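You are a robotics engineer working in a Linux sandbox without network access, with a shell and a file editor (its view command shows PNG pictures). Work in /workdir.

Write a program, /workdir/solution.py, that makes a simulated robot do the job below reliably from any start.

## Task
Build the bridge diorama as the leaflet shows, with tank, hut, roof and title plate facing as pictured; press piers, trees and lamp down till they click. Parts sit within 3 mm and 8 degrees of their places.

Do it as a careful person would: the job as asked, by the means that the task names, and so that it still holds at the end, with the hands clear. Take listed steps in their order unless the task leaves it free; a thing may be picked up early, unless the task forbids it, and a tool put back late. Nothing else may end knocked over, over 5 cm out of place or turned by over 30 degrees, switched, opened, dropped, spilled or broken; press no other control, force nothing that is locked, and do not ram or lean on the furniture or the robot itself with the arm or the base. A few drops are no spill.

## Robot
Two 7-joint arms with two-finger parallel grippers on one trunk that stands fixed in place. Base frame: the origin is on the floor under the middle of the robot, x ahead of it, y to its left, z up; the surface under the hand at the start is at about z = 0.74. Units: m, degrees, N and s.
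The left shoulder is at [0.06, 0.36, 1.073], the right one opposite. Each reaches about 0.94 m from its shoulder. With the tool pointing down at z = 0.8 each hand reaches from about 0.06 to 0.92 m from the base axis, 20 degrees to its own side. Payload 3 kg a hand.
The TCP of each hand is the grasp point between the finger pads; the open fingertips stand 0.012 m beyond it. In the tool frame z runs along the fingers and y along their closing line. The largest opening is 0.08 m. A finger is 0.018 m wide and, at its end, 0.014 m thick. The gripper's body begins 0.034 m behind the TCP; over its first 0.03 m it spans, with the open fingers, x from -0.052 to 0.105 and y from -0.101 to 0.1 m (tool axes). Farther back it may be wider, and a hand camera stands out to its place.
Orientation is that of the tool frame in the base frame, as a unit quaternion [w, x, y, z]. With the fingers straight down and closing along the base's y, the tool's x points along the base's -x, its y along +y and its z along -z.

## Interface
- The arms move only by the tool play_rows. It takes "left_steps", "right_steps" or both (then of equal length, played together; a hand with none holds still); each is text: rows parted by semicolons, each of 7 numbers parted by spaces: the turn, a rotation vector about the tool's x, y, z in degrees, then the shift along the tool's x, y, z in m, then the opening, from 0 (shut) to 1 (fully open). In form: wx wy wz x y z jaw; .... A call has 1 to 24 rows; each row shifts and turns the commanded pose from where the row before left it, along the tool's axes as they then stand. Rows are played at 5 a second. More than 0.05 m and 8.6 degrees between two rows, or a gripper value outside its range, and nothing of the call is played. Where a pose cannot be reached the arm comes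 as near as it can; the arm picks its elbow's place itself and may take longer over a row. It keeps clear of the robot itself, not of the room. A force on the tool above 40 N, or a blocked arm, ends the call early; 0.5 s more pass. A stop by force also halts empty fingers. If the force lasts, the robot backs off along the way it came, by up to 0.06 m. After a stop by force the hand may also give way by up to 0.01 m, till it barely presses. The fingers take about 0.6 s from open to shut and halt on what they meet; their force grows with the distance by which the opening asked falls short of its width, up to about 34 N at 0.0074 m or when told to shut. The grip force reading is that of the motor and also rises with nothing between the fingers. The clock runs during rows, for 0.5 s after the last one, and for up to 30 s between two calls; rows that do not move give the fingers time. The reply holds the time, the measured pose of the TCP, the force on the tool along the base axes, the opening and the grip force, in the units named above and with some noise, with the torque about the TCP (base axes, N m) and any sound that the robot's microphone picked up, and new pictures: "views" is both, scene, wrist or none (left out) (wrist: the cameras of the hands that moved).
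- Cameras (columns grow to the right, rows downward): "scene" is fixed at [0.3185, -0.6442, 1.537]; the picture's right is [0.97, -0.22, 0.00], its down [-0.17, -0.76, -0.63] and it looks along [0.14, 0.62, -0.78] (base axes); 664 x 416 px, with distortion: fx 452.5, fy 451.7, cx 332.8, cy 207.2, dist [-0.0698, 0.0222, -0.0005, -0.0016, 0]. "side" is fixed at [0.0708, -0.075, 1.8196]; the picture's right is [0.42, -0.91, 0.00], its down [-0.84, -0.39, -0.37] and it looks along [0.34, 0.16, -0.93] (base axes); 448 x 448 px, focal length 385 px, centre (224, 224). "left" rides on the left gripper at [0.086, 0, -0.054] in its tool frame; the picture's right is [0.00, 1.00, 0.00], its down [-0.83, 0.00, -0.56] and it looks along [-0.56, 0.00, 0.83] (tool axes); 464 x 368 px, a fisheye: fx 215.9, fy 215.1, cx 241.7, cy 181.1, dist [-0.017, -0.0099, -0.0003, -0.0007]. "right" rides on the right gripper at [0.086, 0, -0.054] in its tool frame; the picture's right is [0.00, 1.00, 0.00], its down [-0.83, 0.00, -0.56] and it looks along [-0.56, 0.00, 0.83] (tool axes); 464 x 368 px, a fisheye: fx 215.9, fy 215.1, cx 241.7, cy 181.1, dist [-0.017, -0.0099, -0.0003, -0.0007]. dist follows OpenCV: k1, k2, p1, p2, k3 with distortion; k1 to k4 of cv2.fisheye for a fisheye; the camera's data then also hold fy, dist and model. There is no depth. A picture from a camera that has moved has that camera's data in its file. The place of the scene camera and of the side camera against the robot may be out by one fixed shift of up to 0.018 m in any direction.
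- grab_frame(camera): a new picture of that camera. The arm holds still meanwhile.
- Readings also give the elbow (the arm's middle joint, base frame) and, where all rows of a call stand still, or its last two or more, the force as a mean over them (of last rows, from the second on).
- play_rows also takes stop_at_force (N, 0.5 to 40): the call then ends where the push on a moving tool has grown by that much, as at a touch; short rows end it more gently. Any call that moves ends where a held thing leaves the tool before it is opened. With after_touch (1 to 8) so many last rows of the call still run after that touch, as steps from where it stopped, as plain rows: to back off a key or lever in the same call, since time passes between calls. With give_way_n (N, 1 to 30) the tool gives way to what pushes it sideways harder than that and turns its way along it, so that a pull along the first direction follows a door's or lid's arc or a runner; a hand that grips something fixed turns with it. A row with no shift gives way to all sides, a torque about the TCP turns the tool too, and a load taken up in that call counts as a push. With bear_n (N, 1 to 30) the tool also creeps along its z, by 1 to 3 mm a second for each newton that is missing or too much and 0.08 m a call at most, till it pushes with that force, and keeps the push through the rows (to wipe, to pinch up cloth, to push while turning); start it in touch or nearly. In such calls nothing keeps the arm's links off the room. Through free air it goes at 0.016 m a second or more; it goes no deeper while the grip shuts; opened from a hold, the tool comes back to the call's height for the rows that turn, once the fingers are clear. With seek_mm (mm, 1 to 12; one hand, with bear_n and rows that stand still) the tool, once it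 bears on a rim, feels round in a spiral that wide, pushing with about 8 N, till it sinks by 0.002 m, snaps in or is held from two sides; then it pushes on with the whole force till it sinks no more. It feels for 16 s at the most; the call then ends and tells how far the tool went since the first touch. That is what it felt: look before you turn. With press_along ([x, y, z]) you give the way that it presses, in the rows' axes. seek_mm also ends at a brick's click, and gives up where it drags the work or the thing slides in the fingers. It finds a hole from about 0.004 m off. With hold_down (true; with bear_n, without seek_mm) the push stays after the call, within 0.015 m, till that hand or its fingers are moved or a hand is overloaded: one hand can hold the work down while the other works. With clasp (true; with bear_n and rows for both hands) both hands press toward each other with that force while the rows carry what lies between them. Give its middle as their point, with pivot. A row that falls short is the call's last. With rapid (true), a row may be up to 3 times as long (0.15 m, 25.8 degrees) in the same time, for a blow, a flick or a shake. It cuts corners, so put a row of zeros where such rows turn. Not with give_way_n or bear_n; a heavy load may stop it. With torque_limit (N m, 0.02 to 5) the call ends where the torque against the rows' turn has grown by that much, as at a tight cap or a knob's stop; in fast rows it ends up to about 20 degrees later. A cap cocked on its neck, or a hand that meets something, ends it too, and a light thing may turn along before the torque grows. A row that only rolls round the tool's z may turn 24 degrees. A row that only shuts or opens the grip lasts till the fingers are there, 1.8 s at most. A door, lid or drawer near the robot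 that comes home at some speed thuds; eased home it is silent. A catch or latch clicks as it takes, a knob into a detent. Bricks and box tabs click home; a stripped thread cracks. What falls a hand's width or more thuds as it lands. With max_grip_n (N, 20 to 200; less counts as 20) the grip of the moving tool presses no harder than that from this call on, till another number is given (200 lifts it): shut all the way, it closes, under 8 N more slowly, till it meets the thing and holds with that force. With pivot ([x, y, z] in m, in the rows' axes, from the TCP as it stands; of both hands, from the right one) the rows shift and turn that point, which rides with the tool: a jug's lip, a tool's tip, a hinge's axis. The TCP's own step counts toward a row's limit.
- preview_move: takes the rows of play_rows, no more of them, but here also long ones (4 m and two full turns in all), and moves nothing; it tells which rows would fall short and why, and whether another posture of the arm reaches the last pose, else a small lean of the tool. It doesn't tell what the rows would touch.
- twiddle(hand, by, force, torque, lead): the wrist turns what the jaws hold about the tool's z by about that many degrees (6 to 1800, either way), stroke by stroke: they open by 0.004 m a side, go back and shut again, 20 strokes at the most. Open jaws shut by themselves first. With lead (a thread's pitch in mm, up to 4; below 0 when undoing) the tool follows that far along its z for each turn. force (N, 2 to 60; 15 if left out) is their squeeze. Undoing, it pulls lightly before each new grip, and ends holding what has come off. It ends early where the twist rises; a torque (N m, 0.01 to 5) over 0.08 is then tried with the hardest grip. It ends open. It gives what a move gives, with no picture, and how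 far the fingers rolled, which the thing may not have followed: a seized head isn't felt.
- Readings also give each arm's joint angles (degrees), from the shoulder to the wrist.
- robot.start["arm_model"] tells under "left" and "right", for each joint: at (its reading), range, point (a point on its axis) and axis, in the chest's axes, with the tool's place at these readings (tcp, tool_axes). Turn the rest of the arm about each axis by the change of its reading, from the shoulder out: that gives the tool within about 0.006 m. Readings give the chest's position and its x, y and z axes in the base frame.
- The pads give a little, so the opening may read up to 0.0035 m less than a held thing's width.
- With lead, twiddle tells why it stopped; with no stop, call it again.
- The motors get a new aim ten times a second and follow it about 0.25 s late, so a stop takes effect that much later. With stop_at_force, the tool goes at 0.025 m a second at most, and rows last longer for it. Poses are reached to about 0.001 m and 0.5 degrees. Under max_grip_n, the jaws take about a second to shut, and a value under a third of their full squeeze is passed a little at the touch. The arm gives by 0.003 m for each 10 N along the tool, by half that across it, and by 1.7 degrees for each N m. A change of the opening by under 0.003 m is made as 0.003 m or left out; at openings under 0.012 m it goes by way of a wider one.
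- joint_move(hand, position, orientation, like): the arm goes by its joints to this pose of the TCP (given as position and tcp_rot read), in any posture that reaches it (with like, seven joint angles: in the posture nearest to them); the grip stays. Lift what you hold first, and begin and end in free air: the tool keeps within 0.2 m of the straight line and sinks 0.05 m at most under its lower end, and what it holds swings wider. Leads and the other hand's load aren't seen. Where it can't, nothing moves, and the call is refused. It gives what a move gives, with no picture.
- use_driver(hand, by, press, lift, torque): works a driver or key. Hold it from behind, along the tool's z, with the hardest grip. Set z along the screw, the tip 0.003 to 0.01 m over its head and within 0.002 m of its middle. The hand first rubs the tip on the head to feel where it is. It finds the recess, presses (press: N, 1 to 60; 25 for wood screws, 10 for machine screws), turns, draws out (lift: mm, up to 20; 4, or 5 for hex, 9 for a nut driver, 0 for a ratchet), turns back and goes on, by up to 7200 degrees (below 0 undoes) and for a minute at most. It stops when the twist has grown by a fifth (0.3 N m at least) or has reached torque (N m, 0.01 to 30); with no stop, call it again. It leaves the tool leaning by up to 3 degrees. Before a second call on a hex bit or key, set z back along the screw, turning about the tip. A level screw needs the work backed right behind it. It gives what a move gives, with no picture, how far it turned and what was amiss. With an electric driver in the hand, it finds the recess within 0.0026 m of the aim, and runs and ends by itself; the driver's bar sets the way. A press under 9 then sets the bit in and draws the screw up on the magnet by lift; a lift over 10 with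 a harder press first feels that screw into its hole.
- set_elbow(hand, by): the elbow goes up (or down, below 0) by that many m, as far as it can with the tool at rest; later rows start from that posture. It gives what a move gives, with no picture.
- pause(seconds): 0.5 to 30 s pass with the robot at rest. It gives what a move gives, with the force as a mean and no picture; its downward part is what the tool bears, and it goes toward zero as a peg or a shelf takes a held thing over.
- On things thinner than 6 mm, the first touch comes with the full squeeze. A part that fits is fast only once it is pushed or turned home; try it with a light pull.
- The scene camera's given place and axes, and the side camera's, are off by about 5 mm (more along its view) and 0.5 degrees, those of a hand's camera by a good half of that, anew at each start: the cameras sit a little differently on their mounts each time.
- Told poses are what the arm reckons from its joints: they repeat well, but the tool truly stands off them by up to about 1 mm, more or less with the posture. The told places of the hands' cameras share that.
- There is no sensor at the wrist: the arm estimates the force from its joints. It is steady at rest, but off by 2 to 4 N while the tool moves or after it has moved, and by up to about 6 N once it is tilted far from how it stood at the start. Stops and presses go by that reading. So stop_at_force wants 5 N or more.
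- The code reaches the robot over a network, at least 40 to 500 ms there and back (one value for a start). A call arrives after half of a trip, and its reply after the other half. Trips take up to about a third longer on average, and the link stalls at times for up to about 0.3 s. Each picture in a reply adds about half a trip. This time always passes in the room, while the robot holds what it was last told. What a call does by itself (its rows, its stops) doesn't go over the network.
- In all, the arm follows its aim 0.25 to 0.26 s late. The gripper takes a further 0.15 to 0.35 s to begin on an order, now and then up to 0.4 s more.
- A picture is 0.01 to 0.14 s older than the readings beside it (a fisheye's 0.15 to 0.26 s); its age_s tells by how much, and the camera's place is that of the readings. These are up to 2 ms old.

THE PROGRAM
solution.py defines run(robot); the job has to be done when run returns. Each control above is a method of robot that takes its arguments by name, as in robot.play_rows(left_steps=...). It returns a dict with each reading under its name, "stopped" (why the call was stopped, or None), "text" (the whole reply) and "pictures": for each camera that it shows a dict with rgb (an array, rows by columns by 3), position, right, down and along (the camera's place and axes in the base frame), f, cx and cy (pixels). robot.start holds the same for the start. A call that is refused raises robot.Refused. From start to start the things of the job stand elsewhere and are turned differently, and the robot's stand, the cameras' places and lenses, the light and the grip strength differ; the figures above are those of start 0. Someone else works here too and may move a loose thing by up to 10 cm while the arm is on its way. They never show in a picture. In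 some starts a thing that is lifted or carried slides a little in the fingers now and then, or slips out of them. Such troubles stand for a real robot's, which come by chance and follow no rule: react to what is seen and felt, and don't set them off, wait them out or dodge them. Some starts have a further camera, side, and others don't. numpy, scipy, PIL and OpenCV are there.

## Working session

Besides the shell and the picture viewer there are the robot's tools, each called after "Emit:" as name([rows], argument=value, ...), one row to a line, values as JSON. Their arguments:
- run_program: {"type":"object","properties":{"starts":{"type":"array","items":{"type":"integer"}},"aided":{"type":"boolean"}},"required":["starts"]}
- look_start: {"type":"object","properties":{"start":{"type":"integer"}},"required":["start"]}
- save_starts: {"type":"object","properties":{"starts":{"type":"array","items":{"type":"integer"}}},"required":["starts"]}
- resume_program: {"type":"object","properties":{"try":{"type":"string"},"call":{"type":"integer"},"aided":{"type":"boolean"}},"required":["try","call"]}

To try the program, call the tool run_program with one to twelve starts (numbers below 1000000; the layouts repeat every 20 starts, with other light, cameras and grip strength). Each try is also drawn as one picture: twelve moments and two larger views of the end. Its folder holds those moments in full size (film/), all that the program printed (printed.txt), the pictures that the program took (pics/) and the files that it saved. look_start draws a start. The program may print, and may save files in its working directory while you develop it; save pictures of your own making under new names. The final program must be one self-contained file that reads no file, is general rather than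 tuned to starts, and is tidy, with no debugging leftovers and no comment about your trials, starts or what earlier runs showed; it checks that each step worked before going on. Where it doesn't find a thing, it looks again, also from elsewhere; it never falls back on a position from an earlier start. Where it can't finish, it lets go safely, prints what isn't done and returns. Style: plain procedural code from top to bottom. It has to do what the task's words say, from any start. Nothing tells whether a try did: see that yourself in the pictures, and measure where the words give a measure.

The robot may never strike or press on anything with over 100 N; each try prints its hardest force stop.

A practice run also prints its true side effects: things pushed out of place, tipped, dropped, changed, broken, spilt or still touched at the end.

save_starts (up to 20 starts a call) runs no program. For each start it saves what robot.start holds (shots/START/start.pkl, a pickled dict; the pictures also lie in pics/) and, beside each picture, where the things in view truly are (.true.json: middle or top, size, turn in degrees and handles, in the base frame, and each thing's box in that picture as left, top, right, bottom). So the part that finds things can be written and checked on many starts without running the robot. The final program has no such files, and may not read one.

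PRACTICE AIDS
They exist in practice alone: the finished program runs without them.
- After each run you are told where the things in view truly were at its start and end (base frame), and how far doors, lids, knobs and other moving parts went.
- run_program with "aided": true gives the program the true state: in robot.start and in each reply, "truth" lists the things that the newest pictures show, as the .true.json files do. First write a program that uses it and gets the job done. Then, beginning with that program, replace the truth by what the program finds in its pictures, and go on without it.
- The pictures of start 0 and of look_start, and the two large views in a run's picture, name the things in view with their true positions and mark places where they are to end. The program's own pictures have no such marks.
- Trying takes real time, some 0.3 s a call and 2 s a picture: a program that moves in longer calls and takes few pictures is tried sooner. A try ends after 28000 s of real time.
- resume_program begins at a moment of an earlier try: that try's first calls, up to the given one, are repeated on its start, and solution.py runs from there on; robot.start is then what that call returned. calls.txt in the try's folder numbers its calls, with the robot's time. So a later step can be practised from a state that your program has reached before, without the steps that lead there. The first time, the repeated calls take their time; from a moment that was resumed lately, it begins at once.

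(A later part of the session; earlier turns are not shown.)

```bash
cd /workdir && cat src/40_arm* src/45_look*
```

```text
# ---------------------------------------------------------------- arm kinematics and clearance

POSTURE_WEIGHTS = np.array([0.3, 0.1, 1.0, 0.0, 0.5, 0.0, 0.0])
STRETCHED_ELBOW = math.radians(30)
PARKED = np.array([-0.3, -0.55, 0, 2.3, 0, 1.0, 0])
HAND_BALLS = np.array([(0, 0, -260, 60), (0, 0, -200, 60), (0, 0, -140, 60), (0, 0, -78, 56),
                       (0, 68, -72, 48), (0, -68, -72, 48), (0, -70, -140, 35),
                       (93, 0, -66, 24)]) * MM


def forward(hand, q):
    """Tool poses, joint places and joint axes for a batch of postures."""
    arm = arms[hand]
    R, t = np.tile(np.eye(3), (len(q), 1, 1)), np.zeros((len(q), 3))
    joints, axes = np.zeros((2, len(q), 7, 3))
    for i in range(7):
        joints[:, i], axes[:, i] = R @ arm.points[i] + t, R @ arm.axes[i]
        K = np.cross(np.eye(3), arm.axes[i])
        angle = (q[:, i] - arm.zero[i])[:, None, None]
        R = R @ (np.eye(3) + np.sin(angle) * K + (1 - np.cos(angle)) * (K @ K))
        t = joints[:, i] - R @ arm.points[i]
    T = np.tile(np.eye(4), (len(q), 1, 1))
    T[:, :3, :3], T[:, :3, 3] = R, t
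    return T @ arm.tool, joints, axes


def strain(hand, q):
    """How awkward postures are, and the slope of that."""
    low, high = arms[hand].limits
    near = np.maximum(0, q - high + 0.4) - np.maximum(0, low + 0.4 - q)
    return (POSTURE_WEIGHTS * q * q + 12 * near * near).sum(-1), 2 * POSTURE_WEIGHTS * q + 24 * near


def inverse(hand, targets, q, rounds=25, ease=0.0):
    """Postures near q that reach the targets, and their strain (infinite where none does)."""
    low, high = arms[hand].limits
    for k in range(rounds):
        T, joints, axes = forward(hand, q)
        error = np.c_[targets[:, :3, 3] - T[:, :3, 3], 0.3 * rotvec(targets[:, :3, :3] @ T[:, :3, :3].swapaxes(1, 2))]
        Jt = np.concatenate([np.cross(axes, T[:, None, :3, 3] - joints), 0.3 * axes], 2)
        J = Jt.swapaxes(1, 2)
        relief = np.clip(-ease * strain(hand, q)[1], -0.1, 0.1)[..., None] * (k < rounds - 6)
        step = relief + Jt @ np.linalg.solve(J @ Jt + 2e-4 * np.eye(6), error[..., None] - J @ relief)
        q = q + step[..., 0] * 0.4 / np.maximum(0.4, np.abs(step).max(1))
        if ease and k < rounds / 3:
            middle = (low[6] + high[6]) / 2
            q[:, 6] = middle + (q[:, 6] - middle + math.pi) % (2 * math.pi) - math.pi
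            q[:, :6] = np.clip(q[:, :6], low[:6] + 0.06, high[:6] - 0.06)
        else:
            q = np.clip(q, low + 0.06, high - 0.06)
    return q, np.where(np.linalg.norm(error, axis=1) < MM, strain(hand, q)[0], np.inf)


def postures(hand, targets):
    """The easiest posture for each target pose, and its strain."""
    targets = np.repeat(np.array(targets), 3, axis=0)
    offset = targets[:, :3, 3] - arms[hand].points[0]
    seeds = np.tile([[0, 0.3, 0, 2.2, roll, 0.7, 0] for roll in (-1, 0, 1)], (len(targets) // 3, 1))
    seeds[:, 0] = -SIDE[hand] * np.arctan2(offset[:, 1], offset[:, 0])
    q, cost = inverse(hand, targets, seeds, rounds=50, ease=0.08)
    best = cost.reshape(-1, 3).argmin(1) + np.arange(0, len(cost), 3)
    return q[best], cost[best]


def arm_balls(hand, q):
    """Centres and radii of balls: four up to the elbow, eight down to the flange, then on hand and load."""
    T, joints, axes = forward(hand, q)
    shoulder, bend, elbow, wrist = joints[:, [0, 2, 3, 4]].transpose(1, 0, 2)
    links = [shoulder - (0, 0, 0.27), shoulder - (0, 0, 0.14), shoulder, (shoulder + bend) / 2, elbow,
             (2 * elbow + wrist) / 3, (elbow + 2 * wrist) / 3, wrist + 0.05 * axes[:, 5],
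             wrist - 0.05 * axes[:, 5]]
    riders = np.r_[HAND_BALLS, [(0, side * (arms[hand].jaw * 0.04 + 0.011), -0.006, 0.024) for side in BOTH]]
    load = arms[hand].load
    if load:
        skin = SHAPES[load.kind].skin
        riders = np.r_[riders, [(*point, 0.006) for point in apply(inv(load.held), skin[::len(skin) // 40])]]
    riding = riders[:, :3] @ T[:, :3, :3].swapaxes(1, 2) + T[:, None, :3, 3]
    return (np.concatenate([np.stack(links, 1), riding], 1),
            np.r_[0.11, 0.1, 0.11, 0.09, 0.11, 0.1, 0.1, 0.075, 0.075, riders[:, 3]])


def other(hand):
    return HANDS[hand == "left"]


def obstacles(without=None):
    """Points on all that stands on the table."""
    return np.concatenate([world.clutter] + [apply(thing.pose, SHAPES[thing.kind].skin) for thing in
                                             world.things if thing is not without and not thing.hand])


def arm_clearance(hand, q, tree, in_transit=False, beside=PARKED):
    """Least room round an arm per posture, the other arm standing beside it; in transit also round the hand."""
    centres, radii = arm_balls(hand, q)
    own = np.linalg.norm(centres[:, 9:17, None] - centres[:, None, :4], axis=3) - radii[9:17, None] - radii[:4]
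    span = slice(4, None if in_transit else 12)
    room = np.minimum(tree.query(centres[:, span], distance_upper_bound=0.2)[0], centres[:, span, 2] - TABLE)
    walls = (np.array([world.back, world.left]) + 0.01 - centres[:, span, :2]).min(2)
    room = np.minimum(room, walls) - radii[span]
    if in_transit and arms[hand].load:
        room = np.c_[room, centres[:, -1, :2] - (world.front, world.right)]
    theirs, their_radii = arm_balls(other(hand), np.atleast_2d(beside))
    between = np.linalg.norm(centres[:, 4:, None] - theirs[:, None], axis=3) - radii[4:, None] - their_radii
    return np.minimum.reduce([room.min(1), between.min((1, 2)) - 0.01, own.min((1, 2)) + 0.02])


# ---------------------------------------------------------------- moving

def tool_pose(hand):
    w, x, y, z = world.reading[hand + "_tcp_rot"]
    return frame(world.reading[hand + "_position"], Rotation.from_quat([x, y, z, w]).as_matrix())


def take_reading(reply):
    world.reading = reply
    for hand in HANDS:
        arms[hand].q = np.radians(reply[hand + "_joint angles"])


def take_reply(hand, reply):
    """Notes what a move has reported; returns why the arm stopped early, if it did."""
    take_reading(reply)
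    world.heard += str(reply.get("heard", ""))
    if reply["stopped"]:
        arms[hand].aim = tool_pose(hand)
        if arms[hand].load and "left the tool" in reply["stopped"]:
            raise Trouble(f"the {arms[hand].load.kind} has slipped out of the fingers")
    return reply["stopped"]


def play(hand, rows, **options):
    """Plays rows and follows the commanded pose; returns why the arm stopped early, if it did."""
    arm = arms[hand]
    for i in range(0, len(rows), 24):
        text = ";".join(" ".join(f"{v:.6f}" for v in (*np.degrees(row[3:]), *row[:3], arm.jaw))
                        for row in rows[i:i + 24])
        if take_reply(hand, world.robot.play_rows(**{hand + "_steps": text}, **options)):
            return world.reading["stopped"]
        for row in rows[i:i + 24]:
            arm.aim = arm.aim @ twist(row)
    return None


def glide(hand, *targets, step=0.03, rest=1, **options):
    """Moves the tool along straight lines through the targets."""
    rows, at = [], arms[hand].aim
    for target in targets:
        way, spin = target[:3, 3] - at[:3, 3], rotvec(inv(at) @ target)
        count = int(max(np.linalg.norm(way) / step, np.linalg.norm(spin) / 0.13)) + 1
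        for _ in range(count):
            rows.append(np.r_[at[:3, :3].T @ way, spin] / count)
            at = at @ twist(rows[-1])
    return play(hand, rows + [np.zeros(6)] * rest, **options)


def set_jaws(hand, millimetres):
    arms[hand].jaw = min(1.0, millimetres / 80)
    play(hand, [np.zeros(6)])


def swing(hand, q, target):
    """One move by the joints; a move that the robot refuses is made in two halves or, if short, straight."""
    arm = arms[hand]
    x, y, z, w = Rotation.from_matrix(target[:3, :3]).as_quat().tolist()
    try:
        reply = world.robot.joint_move(hand=hand, position=target[:3, 3].tolist(),
                                       orientation=[w, x, y, z], like=np.degrees(q).tolist())
        arm.aim = target
        stopped = take_reply(hand, reply)
    except world.robot.Refused:
        if np.abs(q - arm.q).max() > 0.4:
            half = (q + arm.q) / 2
            swing(hand, half, forward(hand, half[None])[0][0])
            return swing(hand, q, target)
        stopped = glide(hand, target)
    if stopped or apart(tool_pose(hand), target)[0] > 5:
        arm.aim = tool_pose(hand)
        raise Trouble(f"the {hand} arm was stopped on its way")


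def route(hand, goal, beside=PARKED):
    """Postures that lead the arm to the goal posture with room to spare, or None."""
    start, tree = arms[hand].q, cKDTree(obstacles())
    low, high = arms[hand].limits

    def raised(q, height):
        lifted, cost = inverse(hand, shift(0, 0, height) @ forward(hand, q[None])[0], q[None])
        leaned = q - np.array([0, 1, 0, 0.3, 0, -0.7, 0]) * height / 450
        return lifted[0] if np.isfinite(cost[0]) else np.clip(leaned, low + 0.06, high - 0.06)

    def free(i, j):
        count = int(np.abs(stops[j] - stops[i]).max() / 0.06) + 3
        growth = np.linspace(0, 0.004 * count, count)
        wanted = np.minimum(0.03, np.minimum(room[i] + growth, room[j] + growth[::-1])) - 0.003
        return (arm_clearance(hand, np.linspace(stops[i], stops[j], count), tree, True, beside) > wanted).all()

    stops = np.array([start, goal])
    room = np.minimum(0.03, arm_clearance(hand, stops, tree, True, beside))
    room -= 0.3 * np.abs(room) + 0.002
    if free(0, 1):
        return [goal]
    stops = np.array([start, goal] + [raised(q, height) for height in (50, 110, 200, 320)
                                      for q in (start, goal, (start + goal) / 2)])
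    stops = np.r_[stops, np.clip(stops[8:] + np.random.default_rng(0).normal(0, 0.4, (6, 6, 7)),
                                 low + 0.1, high - 0.1).reshape(-1, 7)]
    room = np.r_[room, [0.03] * (len(stops) - 2)]
    legs = 0.6 + np.linalg.norm((stops[:, None] - stops) * (1, 1, 1, 1, 0.6, 0.6, 0.3), axis=2)
    cramped = 2 + np.flatnonzero(arm_clearance(hand, stops[2:], tree, True, beside) < 0.03)
    legs[cramped] = legs[:, cramped] = legs[0, 1] = legs[1, 0] = np.inf
    proven = set()
    while True:
        lengths, toward_goal = dijkstra(legs, indices=1, return_predecessors=True)
        if np.isinf(lengths[0]):
            return None
        way = [0]
        while way[-1] != 1:
            way.append(toward_goal[way[-1]])
        for i, j in zip(way, way[1:]):
            if (i, j) not in proven and not free(i, j):
                legs[i, j] = legs[j, i] = np.inf
                break
            proven.add((i, j))
        else:
            return list(stops[way[1:]])


def follow_route(hand, q, target):
    way = route(hand, q, arms[other(hand)].q)
    if way is None:
        raise Trouble(f"the {hand} arm has no free way")
    for via in way[:-1]:
        swing(hand, via, forward(hand, via[None])[0][0])
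    swing(hand, q, target)


def park(hand):
    """Folds an arm up on its own side, out of the other's way."""
    if not arms[hand].parked:
        q = np.r_[PARKED[:6], arms[hand].q[6].clip(-2.5, 1.0)]
        follow_route(hand, q, forward(hand, q[None])[0][0])
        arms[hand].parked = True


def travel(hand, q, target):
    """Takes the tool to a pose in free air, in the posture q."""
    park(other(hand))
    arms[hand].parked = False
    follow_route(hand, q, target)


def set_up(robot):
    start = robot.start
    world.robot, world.heard, world.things = robot, "", []
    world.doubt, world.dice = 0, np.random.default_rng(0)
    for hand in HANDS:
        model, chest = start["arm_model"][hand], np.array(start["chest position"])
        axes = Rotation.from_matrix(np.array(model["tool_axes"]).T).as_matrix()
        arms[hand] = Record(zero=np.radians(model["at"]), limits=np.radians(model["range"]).T,
                            points=model["point"] + chest, axes=unit(model["axis"]),
                            tool=frame(model["tcp"] + chest, axes), jaw=1.0, load=None, parked=False)
        arms[hand].limits[0, 3] = STRETCHED_ELBOW
    take_reading(start)
    for hand in HANDS:
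        arm, picture = arms[hand], start["pictures"][hand]
        arm.aim = tool_pose(hand)
        arm.mount = arm.told_mount = inv(arm.aim) @ told_camera(picture)

# ---------------------------------------------------------------- looking

SWEEP_HEIGHT = 1.06
SWEEP = [(0.42, 0.42, 30), (0.7, 0.42, 10), (0.7, 0.1, 10), (0.42, 0.1, 30)]
# Bearing, slants and distance of the views by which the cameras are calibrated.
BASE_VIEWS = [(60, (15, 26, 35), 0.25), (120, (35, 45), 0.17), (160, (15, 26, 35), 0.25),
              (200, (35, 45), 0.15), (240, (15, 26, 35), 0.25), (300, (26, 40), 0.2)]
SEEN_FROM_AFAR = 0.34
SEEN_FROM_NEAR = 0.38


def snapshot(hand):
    play(hand, [np.zeros(6)])
    view = make_view(hand, world.robot.grab_frame(camera=hand)["pictures"][hand])
    load = arms[hand].load
    if load:
        load.pose = view.tool @ inv(load.held)
    return view


def look_from(hands, poses):
    """A picture from the easiest of these tool poses, or None if none can be reached."""
    tree, choices = cKDTree(obstacles()), []
    for hand in hands if poses else []:
        q, cost = postures(hand, poses)
        cost = cost + 0.5 * np.abs(q - arms[hand].q).max(1) + 1.5 * arms[hand].parked
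        free = np.isfinite(cost) & (arm_clearance(hand, q, tree, True) > 0.015)
        choices += [(cost[i], hand, q[i], poses[i]) for i in np.flatnonzero(free)]
    for _, hand, q, pose in sorted(choices, key=lambda choice: choice[0])[:4]:
        if route(hand, q):
            travel(hand, q, pose)
            return snapshot(hand)
    return None


def look_at(point, bearings, slants, distance, hands=HANDS):
    """A picture of a point from one of these bearings and slants, past the leaflet."""
    poses = []
    for bearing, slant, tilt in product(bearings, slants, (26, 40)):
        axes = turn("z", bearing + 180) @ turn("y", tilt - slant) @ DOWN
        toward_eye = apply(turn("z", bearing) @ turn("y", slant), (0, 0, 1))
        line = apply(inv(world.leaflet.pose), point + np.outer(np.linspace(0, distance, 12), toward_eye))
        if outside(SHAPES["leaflet"], line).min() > 0.01:
            poses.append(frame(point + distance * toward_eye - apply(axes, arms["left"].mount[:3, 3])) @ axes)
    return look_from(hands, poses)


def sweep(offset=0):
    """Pictures of the whole table from above, by both hands."""
    views = [look_from([hand], [frame((x - offset, (y + offset) * SIDE[hand], SWEEP_HEIGHT + extra))
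                                @ turn("y", pitch) @ DOWN for extra in (0, 0.05)])
             for hand in HANDS for x, y, pitch in SWEEP]
    return [view for view in views if view]


def find(kind, views, *where):
    """Adds a thing of this kind to the known ones if the views show one that is not known yet."""
    thing = Record(kind=kind, name=len(world.things), hand=None, seat=None, lost=False, examined=False,
                   misses=0, handled=False, clicked=False, sure=kind not in LOOKALIKES)
    ranked = search(thing, views, *where)
    if ranked and ranked[0][0] > SEEN_FROM_AFAR:
        thing.pose = ranked[0][1]
        world.things.append(thing)
        return thing
    return None


def survey():
    """Finds the table, the base, the leaflet and the parts, and calibrates the cameras on the base."""
    world.back, world.left, world.base, world.leaflet = 1.3, 0.64, None, None
    world.clutter = level_grid(0.55, 1.3, -0.8, 0.8, 0.02, SWEEP_HEIGHT - 0.055).reshape(-1, 3)
    for hand in HANDS:
        glide(hand, frame((0, 0, max(0, SWEEP_HEIGHT - arms[hand].aim[2, 3]))) @ arms[hand].aim)
    views, offsets = [], [0, -0.1, 0.08]
    while offsets and not world.leaflet:
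        views += sweep(offsets.pop(0))
        balance_white(views)
        measure_table(views)
        world.base = world.base or find("base", views)
        world.leaflet = world.base and find("leaflet", views, middle_of(world.base), 0.55)
    if not world.leaflet:
        raise Trouble("the base and its leaflet are not to be seen")
    map_clutter(views)
    near = [look_at(middle_of(world.base), (bearing - 20, bearing, bearing + 20), slants, distance, [hand])
            for hand, (bearing, slants, distance) in product(HANDS[::-1], BASE_VIEWS)]
    near = [view for view in near if view]
    views += near
    calibrate(world.base, views)
    world.base.pose = rank(world.base, both_ways(world.base.pose), near)[0][1]
    calibrate(world.base, views)
    missing = sorted((kind for kind, *_ in STEPS), key=list(LOOKS).index)
    while True:
        missing = [kind for kind in missing if not find(kind, views)]
        if not missing or not offsets:
            break
        views += sweep(offsets.pop(0))
    map_clutter(views)


def follow_base(views):
    """Fits the base afresh, as the arm sees it from here; what sits on it goes along."""
    base, before = world.base, world.base.pose
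    if refine(base, views) < 0.2:
        ranked = search(base, views, middle_of(base))
        found = ranked[0][1] if ranked and ranked[0][0] > SEEN_FROM_AFAR else before
        base.pose = min(both_ways(found), key=lambda pose: apart(pose, before)[1])
    for part in world.things:
        if part.seat is not None:
            part.pose = base.pose @ part.seat
    if np.max(apart(before, base.pose)) > 8:
        raise Trouble("the base has been moved")


def spot_again(part, views):
    """Finds a part at its last place or, unless that was examined, near by; tells whether the views show it."""
    quality, pose = rank(part, nudged(part.pose), views)[0]
    skin = SHAPES[part.kind].skin
    last_place = cKDTree(apply(pose, skin))
    for rival_quality, rival in [] if part.examined else search(part, views, middle_of(part), 0.16)[:3]:
        overlaps = last_place.query(apply(rival, skin))[0].min() < 3 * MM
        if mismatch(part.kind, rival, pose) > 5 and (overlaps or quality < SEEN_FROM_NEAR + 0.1):
            rival_quality, rival = rank(part, nudged(rival), views)[0]
            if rival_quality > quality + 0.04 * (mismatch(part.kind, rival, part.pose) > 10):
                quality, pose = rival_quality, rival
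    if quality > SEEN_FROM_NEAR:
        part.sure = part.kind not in LOOKALIKES or (part.sure and mismatch(part.kind, pose, part.pose) < 10)
        part.pose = pose
    return quality > SEEN_FROM_NEAR


def check_neighbours(part, view):
    """Follows the loose parts near by that are no longer where they were."""
    for thing in world.things:
        if (thing is not part and thing.kind not in FIXTURES and thing.seat is None and not thing.lost
                and np.linalg.norm(middle_of(thing) - view.tool[:3, 3]) < 0.22
                and in_sight(thing, view) > 0.8 and agreement(thing, [view]) < 0.4):
            spot_again(thing, [view])


def look_round(point, views, slants, distance):
    """Adds a picture of a point from a side that the views have not had yet."""
    taken = [unit((camera(view)[:3, 3] - point)[:2]) for view in views]
    bearings = [bearing for bearing in range(0, 360, 20)
                if all(side @ turn("z", bearing)[:2, 0] < 0.5 for side in taken)]
    view = look_at(point, bearings, slants, distance)
    views += [view] if view else []
    return view


def all_round(point, views, count, distance):
    """The views, filled up to a number with pictures of a point from other sides."""
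    while len(views) < count and look_round(point, views, (30, 42), distance):
        pass
    return views


def make_sure(part, views):
    """Looks at a part from more sides until it is clear which way it faces."""
    while not part.sure and not settle_facing(part, views) and len(views) < 4:
        if not look_round(middle_of(part), views, (50, 60), 0.16):
            break
    part.sure = True


def examine(part, point):
    """Looks at a place from several sides; tells whether the part lies there, in whatever way."""
    views = all_round(np.r_[point[:2], TABLE + 0.01], [], 4, 0.24)
    found = search(part, views, point, 0.2)[:1] if views else []
    found = [(quality + 0.05, pose) for quality, pose in found] + (search_fallen(part, views, point) if len(views) > 1 else [])
    quality, pose = max(found, key=lambda entry: entry[0], default=(0, None))
    if quality > SEEN_FROM_NEAR:
        part.pose, part.lost, part.examined, part.sure = pose, False, True, part.kind not in LOOKALIKES
        make_sure(part, views[:3])
    return quality > SEEN_FROM_NEAR


def hunt(part):
    """Looks for a part that is not where it was: there, on the base, then over the whole table."""
    if not (examine(part, middle_of(part)) or examine(part, middle_of(world.base))
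            or any(examine(part, place) for place in likely_places(part, sweep())[:4])):
        raise Trouble(f"a {part.kind} is not to be seen")


def look_over():
    """Pictures of the diorama from all sides."""
    views = all_round(middle_of(world.base), [], 4, 0.24)
    follow_base(views)
    return views


def clearly_turned(part, views):
    """Whether the views show a part clearly facing another way than it should."""
    guess = Record(**vars(part))
    return settle_facing(guess, views) and mismatch(part.kind, guess.pose, part.pose) > 45


def sits_right(part, views):
    """Measures whether a part is at its seat; if not, it counts as lost."""
    as_seated = rank(part, [part.pose], views, IN_SEAT)[0][0]
    quality, pose = rank(part, nudged(part.pose), views, ANY_WAY)[0]
    middle = frame(SHAPES[part.kind].middle)
    distance, angle = apart(part.pose @ middle, pose @ middle)
    elsewhere = quality > as_seated + 0.04 and (distance > 2.3 or angle > 6)
    if as_seated < 0.3 or elsewhere or clearly_turned(part, views):
        part.pose, part.seat, part.lost = pose, None, True
    return not part.lost


def is_seated(part, hand, doubtful):
    """Checks a part that a hand has just left: by one picture, and in doubt from more sides."""
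    views = [snapshot(hand)]
    follow_base(views)
    quality, pose = rank(part, nudged(part.pose), views)[0]
    if (not doubtful and quality > SEEN_FROM_NEAR and mismatch(part.kind, pose, part.pose) < 1.5
            and not clearly_turned(part, views)):
        return True
    follow_base(all_round(middle_of(part), views, 3, 0.18))
    return sits_right(part, views)
```

```bash
cd /workdir && cat src/50_plan*
```

```text
# ---------------------------------------------------------------- planning

HOVER, STRAIGHT, PARTED = 70, 30, 130
LEAST_ROOM = 0.8 * MM
WAY = np.array([0, 8, 18, STRAIGHT, 40, 55, HOVER])
HAND = make_shape([("robot", corners) for corners in (
    prism("y", -102, 102, [(x * s, z) for s in BOTH for x, z in ((20, -34), (32, -50), (32, -105))]),
    box(-54, 0, -20, 20, -90, -42),
    prism("y", -14, 14, [(75, -60), (93, -47), (111, -73), (94, -85)]),
    prism("y", -14, 14, [(25, -85), (80, -66), (94, -85), (25, -105)]))], 8)
FINGER = make_shape([("robot", prism("x", -9, 9, [(0, 12), (14, 12), (16, -6), (0, -6)])),
                     ("robot", prism("x", -11, 11, [(5, -6), (16, -6), (25, -22), (25, -36), (5, -36)]))], 5)
ACROSS = turn("z", 90)


def grips(tips, width, opening, way=UPRIGHT, leans=(0, -15, 15, -30, 30), final=True):
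    """Grasps that reach down to the points (mm) with the fingertips, leaning about the closing line."""
    found = []
    for tip, lean, flip in product(tips, leans, (0, 180)):
        height = 12 * math.cos(math.radians(lean)) + 9 * abs(math.sin(math.radians(lean)))
        found.append(Record(pose=shift(*tip) @ way @ shift(z=height) @ turn("y", lean) @ turn("z", flip) @ DOWN,
                            width=width, opening=opening, final=final, cost=final * (lean / 27) ** 2))
    return found


def tilted_grips(tips, width, opening, leans):
    """Grasps in which a lying part can be stood up."""
    return grips(tips, width, opening, leans=[-lean for lean in leans], final=False)


GRASPS = {
    "pier": grips([(0, 0, 9)], 20, 32, ACROSS) + tilted_grips([(-6.9, -36.3, 19.3), (-6.9, 36.3, 19.3)], 15, 30, [60]),
    "deck": grips([(0, 0, 2)], 56, 68),
    "tank": grips([(-15, 0, 6)], 50, 62),
    "truss": grips([(-38, 0, 28.2), (38, 0, 28.2)], 5, 16),
    "plate": grips([(0, 0, 6)], 76, 80, ACROSS),
    "hut": grips([(0, 0, 14)], 36, 48) + grips([(0, 0, 14)], 36, 48, ACROSS),
    "roof": grips([(0, 0, 4)], 42, 54, ACROSS),
    "tree": grips([(0, 0, 42)], 26, 44) + tilted_grips([(-4, 0, 36.4)], 26, 44, [50, 60]),
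    "lamp": grips([(0, 0, 32)], 4, 32) + tilted_grips([(-9, 0, 29.2)], 4, 32, [47])
    + tilted_grips([(-9, 0, 27)], 4, 32, [60]),
}
# Points (mm) round which a part can be pinched to get it out of an awkward place or attitude.
PINCHES = {
    "pier": [(0, y, 10) for y in (-36, -15, 15, 36)], "deck": [(x, 0, 5) for x in (-55, 0, 55)],
    "tank": [(-45, 0, 12), (-18, 0, 14), (12, 0, 12)], "plate": [(x, 0, 5) for x in (-26, 0, 26)],
    "truss": [(x, 0, z) for x in (-42, 0, 42) for z in (4, 30)], "hut": [(0, 0, 9), (0, 0, 25)],
    "roof": [(0, 0, 9)], "tree": [(0, 0, 44)], "lamp": [(0, 0, 10), (0, 0, 36)],
}


def table_room(tool, grasp):
    tips = np.array(box(-9, 9, -grasp.opening / 2 - 14, grasp.opening / 2 + 14, 0, 12)) * MM
    return min(apply(tool, tips)[:, 2].min() + 3 * MM, apply(tool, HAND.vertices)[:, 2].min()) - TABLE


def hand_room(tool, grasp, points, offsets):
    """Room round the hand at a grasp, shifted by each of the offsets; the fingers need less than the body."""
    local = apply(inv(tool), points[np.linalg.norm(points - apply(tool, (0.02, 0, -0.05)), axis=1) < 0.2])
    local = (local - (offsets @ tool[:3, :3])[:, None]).reshape(-1, 3)
    body = outside(HAND, local[local[:, 2] < -0.02]).min(initial=0.02)
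    local = local[(local[:, 2] < 0.03) & (np.abs(local[:, 0]) < 0.03)]
    local[:, 1] = np.abs(local[:, 1])
    local[:, 1] -= np.clip(local[:, 1] - 0.007, grasp.width * MM / 2, grasp.opening * MM / 2)
    return min(body - 1.5 * MM, outside(FINGER, local).min(initial=0.02))


def pinch(kind, pose, tool, back):
    """The grasp of a part between fingers that stand at least so far (mm) back from a tool pose, or None."""
    skin = SHAPES[kind].skin
    local = apply(inv(tool) @ pose, skin) / MM
    between = local[(np.abs(local[:, 0]) < 11) & (local[:, 2] < 13), 1]
    grasp = Record(width=np.ptp(between), opening=min(80, np.ptp(between) + 12), final=False)
    tool = tool @ shift(y=(between.min() + between.max()) / 2)
    back = max(back, (4.2 - table_room(tool, grasp) / MM) / -tool[2, 2])
    grasp.pose, grasp.cost = inv(pose) @ tool @ shift(z=-back), back / 10
    on_pads = local[(np.abs(local[:, 0]) < 9) & (local[:, 2] + back < 9), 1]
    if (back < 13 and len(on_pads) and grasp.width < min(77, np.ptp(on_pads) + 4)
            and outside(HAND, apply(inv(grasp.pose), skin)).min() > 2 * MM):
        return grasp
    return None


def pinches(kind, pose, crooked=False):
    """Grasps from many sides on a part in any pose; crooked ones also meet its faces at an angle."""
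    closings = [unit(line * (1, 1, abs(line[2]) > 0.12)) for line in pose[:3, :3].T if abs(line[2]) < 0.7]
    if SYMMETRY.get(kind, 1) > 2:
        closings = [unit(np.cross(pose[:3, 2], (1e-6, 0, 1)))]
    skews, rolls = ((0, -20, 20, -40, 40), (0, -14, 14)) if crooked else ([0], [0])
    found = []
    for point, closing in product(np.array(PINCHES[kind]) * MM, closings):
        level = unit(np.cross(closing, (0, 0, 1)))
        centre = frame(apply(pose, point), np.array([level, closing, np.cross(level, closing)]).T)
        for skew, roll, lean, flip, back in product(skews, rolls, (0, -22, 22, -42, 42), (0, 180), (0, 8)):
            tool = centre @ turn("z", skew) @ turn("x", roll) @ turn("y", lean) @ turn("z", flip) @ DOWN
            grasp = pinch(kind, pose, tool, back)
            if grasp and not (found and np.allclose(grasp.pose, found[-1].pose)):
                grasp.cost += (skew / 25) ** 2 + (roll / 12) ** 2 + 20 * math.dist(point, SHAPES[kind].middle)
                found.append(grasp)
    return found


def visits(part, poses, holds, swerve=0):
    """The ways to bring a hand with a grasp to a part in one of these poses, best first.

    The empty hand comes and goes along its fingers, the laden hand upright. With a swerve (mm) the outer
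    part of both ways bends away from the shoulder."""
    points = obstacles(part)
    tree, found = cKDTree(points), []
    for hand in HANDS:
        tries = [(pose, grasp) for holder, grasp in holds if holder == hand for pose in poses
                 if table_room(pose @ grasp.pose, grasp) > 4 * MM]
        if not tries:
            continue
        tools = np.array([pose @ grasp.pose for pose, grasp in tries])
        outward = unit((tools[:, :3, 3] - arms[hand].points[0]) * (1, 1, 0))
        bend = outward[:, None] * (np.maximum(0, WAY - STRAIGHT) * swerve / (HOVER - STRAIGHT))[:, None]
        behind, above = (bend - tools[:, None, :3, 2] * WAY[:, None]) * MM, (bend + np.outer(WAY, (0, 0, 1))) * MM
        q, cost = postures(hand, tools)
        arm_room, hovers = arm_clearance(hand, q, tree), []
        for offsets in (behind, above):
            hover = tools.copy()
            hover[:, :3, 3] += offsets[:, -1]
            q_hover, cost_hover = inverse(hand, hover, q, 14, 0.03)
            cost, arm_room = np.maximum(cost, cost_hover), np.minimum(arm_room, arm_clearance(hand, q_hover, tree))
            hovers.append(list(zip(q_hover, hover)))
        for i in np.flatnonzero(np.isfinite(cost) & (arm_room > 0.01)):
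            pose, grasp = tries[i]
            room = hand_room(tools[i], grasp, points, np.r_[behind[i], above[i]])
            if swerve:
                carried = apply(pose, SHAPES[part.kind].skin[::3]) + above[i, WAY > STRAIGHT, None]
                room = min(room, tree.query(carried, distance_upper_bound=0.02)[0].min() - 3 * MM)
            if room > LEAST_ROOM:
                line_of_sight = np.linspace((tools[i] @ arms[hand].mount)[:3, 3], apply(pose, SHAPES[part.kind].middle), 20)
                hidden = tree.query(line_of_sight[:15])[0].min() < 4 * MM
                crowding = 3 * math.exp(-room / 0.0025) + 2 * max(0, 1 - arm_room[i] / 0.05)
                variety = world.doubt * world.dice.random()
                found.append(Record(hand=hand, grasp=grasp, pose=pose, behind=hovers[0][i], above=hovers[1][i],
                                    cost=cost[i] + crowding + 5 * hidden + swerve / 50 + variety))
    return sorted(found, key=lambda visit: visit.cost + visit.grasp.cost)


def ways_to_pick(part, poses, grasps):
    """The visits that take up a part with one of these grasps; for a held part, the hold that it is in."""
    if part.hand:
        return [Record(hand=part.hand, grasp=part.grasp, cost=0)]
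    holds = list(product(HANDS, grasps))
    return visits(part, poses, holds) or visits(part, poses, holds, swerve=60)


def cheapest(moves):
    """The best of some moves, each being its cost, its first visit and its second."""
    return min(moves, key=lambda move: move[0], default=(np.inf, None, None))


def pairs(firsts, seconds):
    """The moves that begin with one of the first visits and end with one of the second."""
    return [(first.cost + second.cost + first.grasp.cost, first, second) for first in firsts for second in seconds
            if first.hand == second.hand and first.grasp is second.grasp]


def best_holds(found, count=4):
    """Hands and grasps of each hand's best visits."""
    return [(hand, grasp) for hand in HANDS for grasp in
            list({id(visit.grasp): visit.grasp for visit in found if visit.hand == hand}.values())[:count]]


def free_spots(part, hands):
    """Free places on the table to put a part down, those first that suit these hands."""
    radius = SHAPES[part.kind].radius
    spots = level_grid(world.front + radius + 0.025, world.back - 0.2, -0.5, world.left - 0.15, 0.015).reshape(-1, 3)
    room = cKDTree(obstacles(part)[:, :2]).query(spots[:, :2])[0] - radius
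    cost = 0.3 * np.linalg.norm(spots - middle_of(part), axis=1) - 3 * np.minimum(room, 0.08)
    for hand in hands:
        cost += 6 * (np.linalg.norm((spots - arms[hand].points[0])[:, :2], axis=1) - 0.5) ** 2
    cost[room < 0.015] = np.inf
    while np.isfinite(cost.min()):
        spot = spots[cost.argmin()]
        cost[np.linalg.norm(spots - spot, axis=1) < 0.06] = np.inf
        yield spot


def room_round(part, pose):
    """How far a part in this pose would be from all else on the table."""
    return cKDTree(obstacles(part)).query(apply(pose, SHAPES[part.kind].skin))[0].min()


def can_rest(kind, attitude, grasp):
    """Whether a part can be put on the table in this attitude and grasp."""
    return table_room(resting(kind, attitude, 0, 0) @ grasp.pose, grasp) > 4 * MM


def all_yaws(part, attitude, spot):
    return [resting(part.kind, turn("z", yaw) @ attitude, *spot[:2]) for yaw in range(0, 360, 30)]


def relay(part, attitude, picks, next_holds, further_cost=lambda visit: 0):
    """The best move to a free place, in this attitude, from which one of the next holds can be taken."""
    picks, moves = [visit for visit in picks if can_rest(part.kind, attitude, visit.grasp)], []
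    spots = free_spots(part, [picks[0].hand, next_holds[0][0]]) if picks and next_holds else []
    for tried, spot in enumerate(spots):
        if tried >= (3 if cheapest(moves)[0] < np.inf else 25):
            break
        lays = all_yaws(part, attitude, spot)
        alike = [variants(part.kind, lay)[:1 if attitude is UPRIGHT else None] for lay in lays]
        onward = visits(part, sum(alike, []), next_holds)
        for cost, pick_up, put in pairs(picks, visits(part, lays, best_holds(picks))):
            same = variants(part.kind, put.pose)
            cost += min([visit.cost + further_cost(visit) for visit in onward
                         if np.abs(same - visit.pose).max((1, 2)).min() < 1e-4], default=np.inf)
            moves.append((cost, pick_up, put))
    return cheapest(moves)


def set_aside(part, picks):
    """The best move to a free place, in whatever attitude suits the grasp."""
    moves, attitudes = [], stable_attitudes(SHAPES[part.kind])
    for pick_up, spot in product(picks[:30], list(free_spots(part, HANDS))[:6]):
        attitude = min(attitudes, key=lambda rest: (rest @ pick_up.grasp.pose)[2, 2]
                       - can_rest(part.kind, rest, pick_up.grasp))
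        moves += pairs([pick_up], visits(part, all_yaws(part, attitude, spot), [(pick_up.hand, pick_up.grasp)]))[:1]
        if len(moves) == 4:
            break
    return cheapest(moves)


def hand_points(grasp):
    """Points on the hand and its fingers in a grasp, in the part's axes."""
    finger = np.concatenate([FINGER.skin + (0, span * MM / 2, 0) for span in (grasp.width, grasp.opening)])
    return apply(grasp.pose, np.r_[HAND.skin, finger, finger * (1, -1, 1)])


def meeting(part, picks):
    """The best move that passes a part to the other hand in mid-air, into a grasp in which it can be stood up."""
    takes = pinches(part.kind, on_table(0, 0))
    tree, moves = cKDTree(obstacles(part)), []
    spots = list(free_spots(part, HANDS))[:3]
    for pick_up in picks if spots else []:
        giver, given, taker = pick_up.hand, pick_up.grasp, other(pick_up.hand)
        points, apart_enough = hand_points(given), []
        for take in takes:
            parting = np.r_[np.outer(WAY, -take.pose[:3, 2]), np.outer(WAY, given.pose[:3, 2])] * MM
            room = hand_room(take.pose, take, points, parting)
            apart_enough += [(take.cost - 100 * room, take)] * int(room > 5 * MM)
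        for cost, take in sorted(apart_enough, key=lambda entry: entry[0])[:2]:
            poses = [shift(z=240) @ frame(spot) @ turn("z", yaw * SIDE[taker]) @ turn("y", -pitch)
                     @ turn("z", roll) @ DOWN @ inv(given.pose)
                     for spot, yaw, pitch, roll in product(spots, (50, 90), (20, 50, 80), range(0, 360, 30))]
            q, giving = postures(giver, poses @ given.pose)
            q_take, taking = postures(taker, poses @ take.pose)
            waits = poses @ take.pose @ shift(z=-PARTED)
            q_wait, waiting = inverse(taker, waits, q_take, 14, 0.03)
            q_left, leaving = inverse(giver, poses @ given.pose @ shift(z=-PARTED), q, 14, 0.03)
            room = np.minimum(arm_clearance(taker, q_wait, tree, True, q), arm_clearance(giver, q_left, tree, True, q_take))
            costs = np.maximum(giving, leaving) + np.maximum(taking, waiting) + np.where(room > 0.01, 0.03 / room, np.inf)
            i = costs.argmin()
            moves.append((costs[i] + cost + pick_up.cost + given.cost, pick_up,
                          Record(hand=giver, above=(q[i], poses[i] @ given.pose), pose=poses[i],
                                 taker=Record(hand=taker, grasp=take, behind=(q_wait[i], waits[i])))))
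        if sum(move[0] < np.inf for move in moves) > 4:
            break
    return cheapest(moves)


def move_options(part, goal):
    """The best move of each sort toward a goal, the simplest sort first: its ending, a surcharge and the move."""
    kind, grasps = part.kind, GRASPS[part.kind]
    finals = visits(part, variants(kind, goal), [hold for hold in product(HANDS, grasps) if hold[1].final])
    if not finals:
        return
    least = finals[0].cost + finals[0].grasp.cost

    def stand(picks):
        return relay(part, UPRIGHT, picks, best_holds(finals),
                     lambda visit: cheapest(pairs([visit], finals))[0] - visit.cost - least)

    picks = ways_to_pick(part, variants(kind, part.pose), grasps)
    cost, pick_up, put = cheapest(pairs(picks, finals))
    yield "insert", 0, (cost - least, pick_up, put)
    yield "lay", 2, stand(picks)
    picks = ways_to_pick(part, [part.pose], pinches(kind, part.pose))
    yield "lay", 3, stand(picks)
    for rest in USUAL_RESTS.get(kind, [])[1:] if picks else []:
        lying = min(variants(kind, rest), key=lambda attitude: (attitude @ picks[0].grasp.pose)[2, 2])
        standing_holds = [hold for hold in product(HANDS, grasps) if can_rest(kind, UPRIGHT, hold[1])]
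        yield "lay", 4, relay(part, lying, picks, standing_holds)
    if not part.hand:
        yield "pass", 7, meeting(part, picks)
    yield "aside", 16, set_aside(part, picks)
    yield "aside", 20, set_aside(part, ways_to_pick(part, [part.pose], pinches(kind, part.pose, crooked=True)))


def plan_move(part, goal):
    """What a part's next move is to end with, and its two visits."""
    least, plan = np.inf, (None, None, None)
    for ending, surcharge, (cost, pick_up, put) in move_options(part, goal):
        if cost + surcharge < least:
            least, plan = cost + surcharge, (ending, pick_up, put)
        if least < surcharge + 4:
            break
    return plan
```

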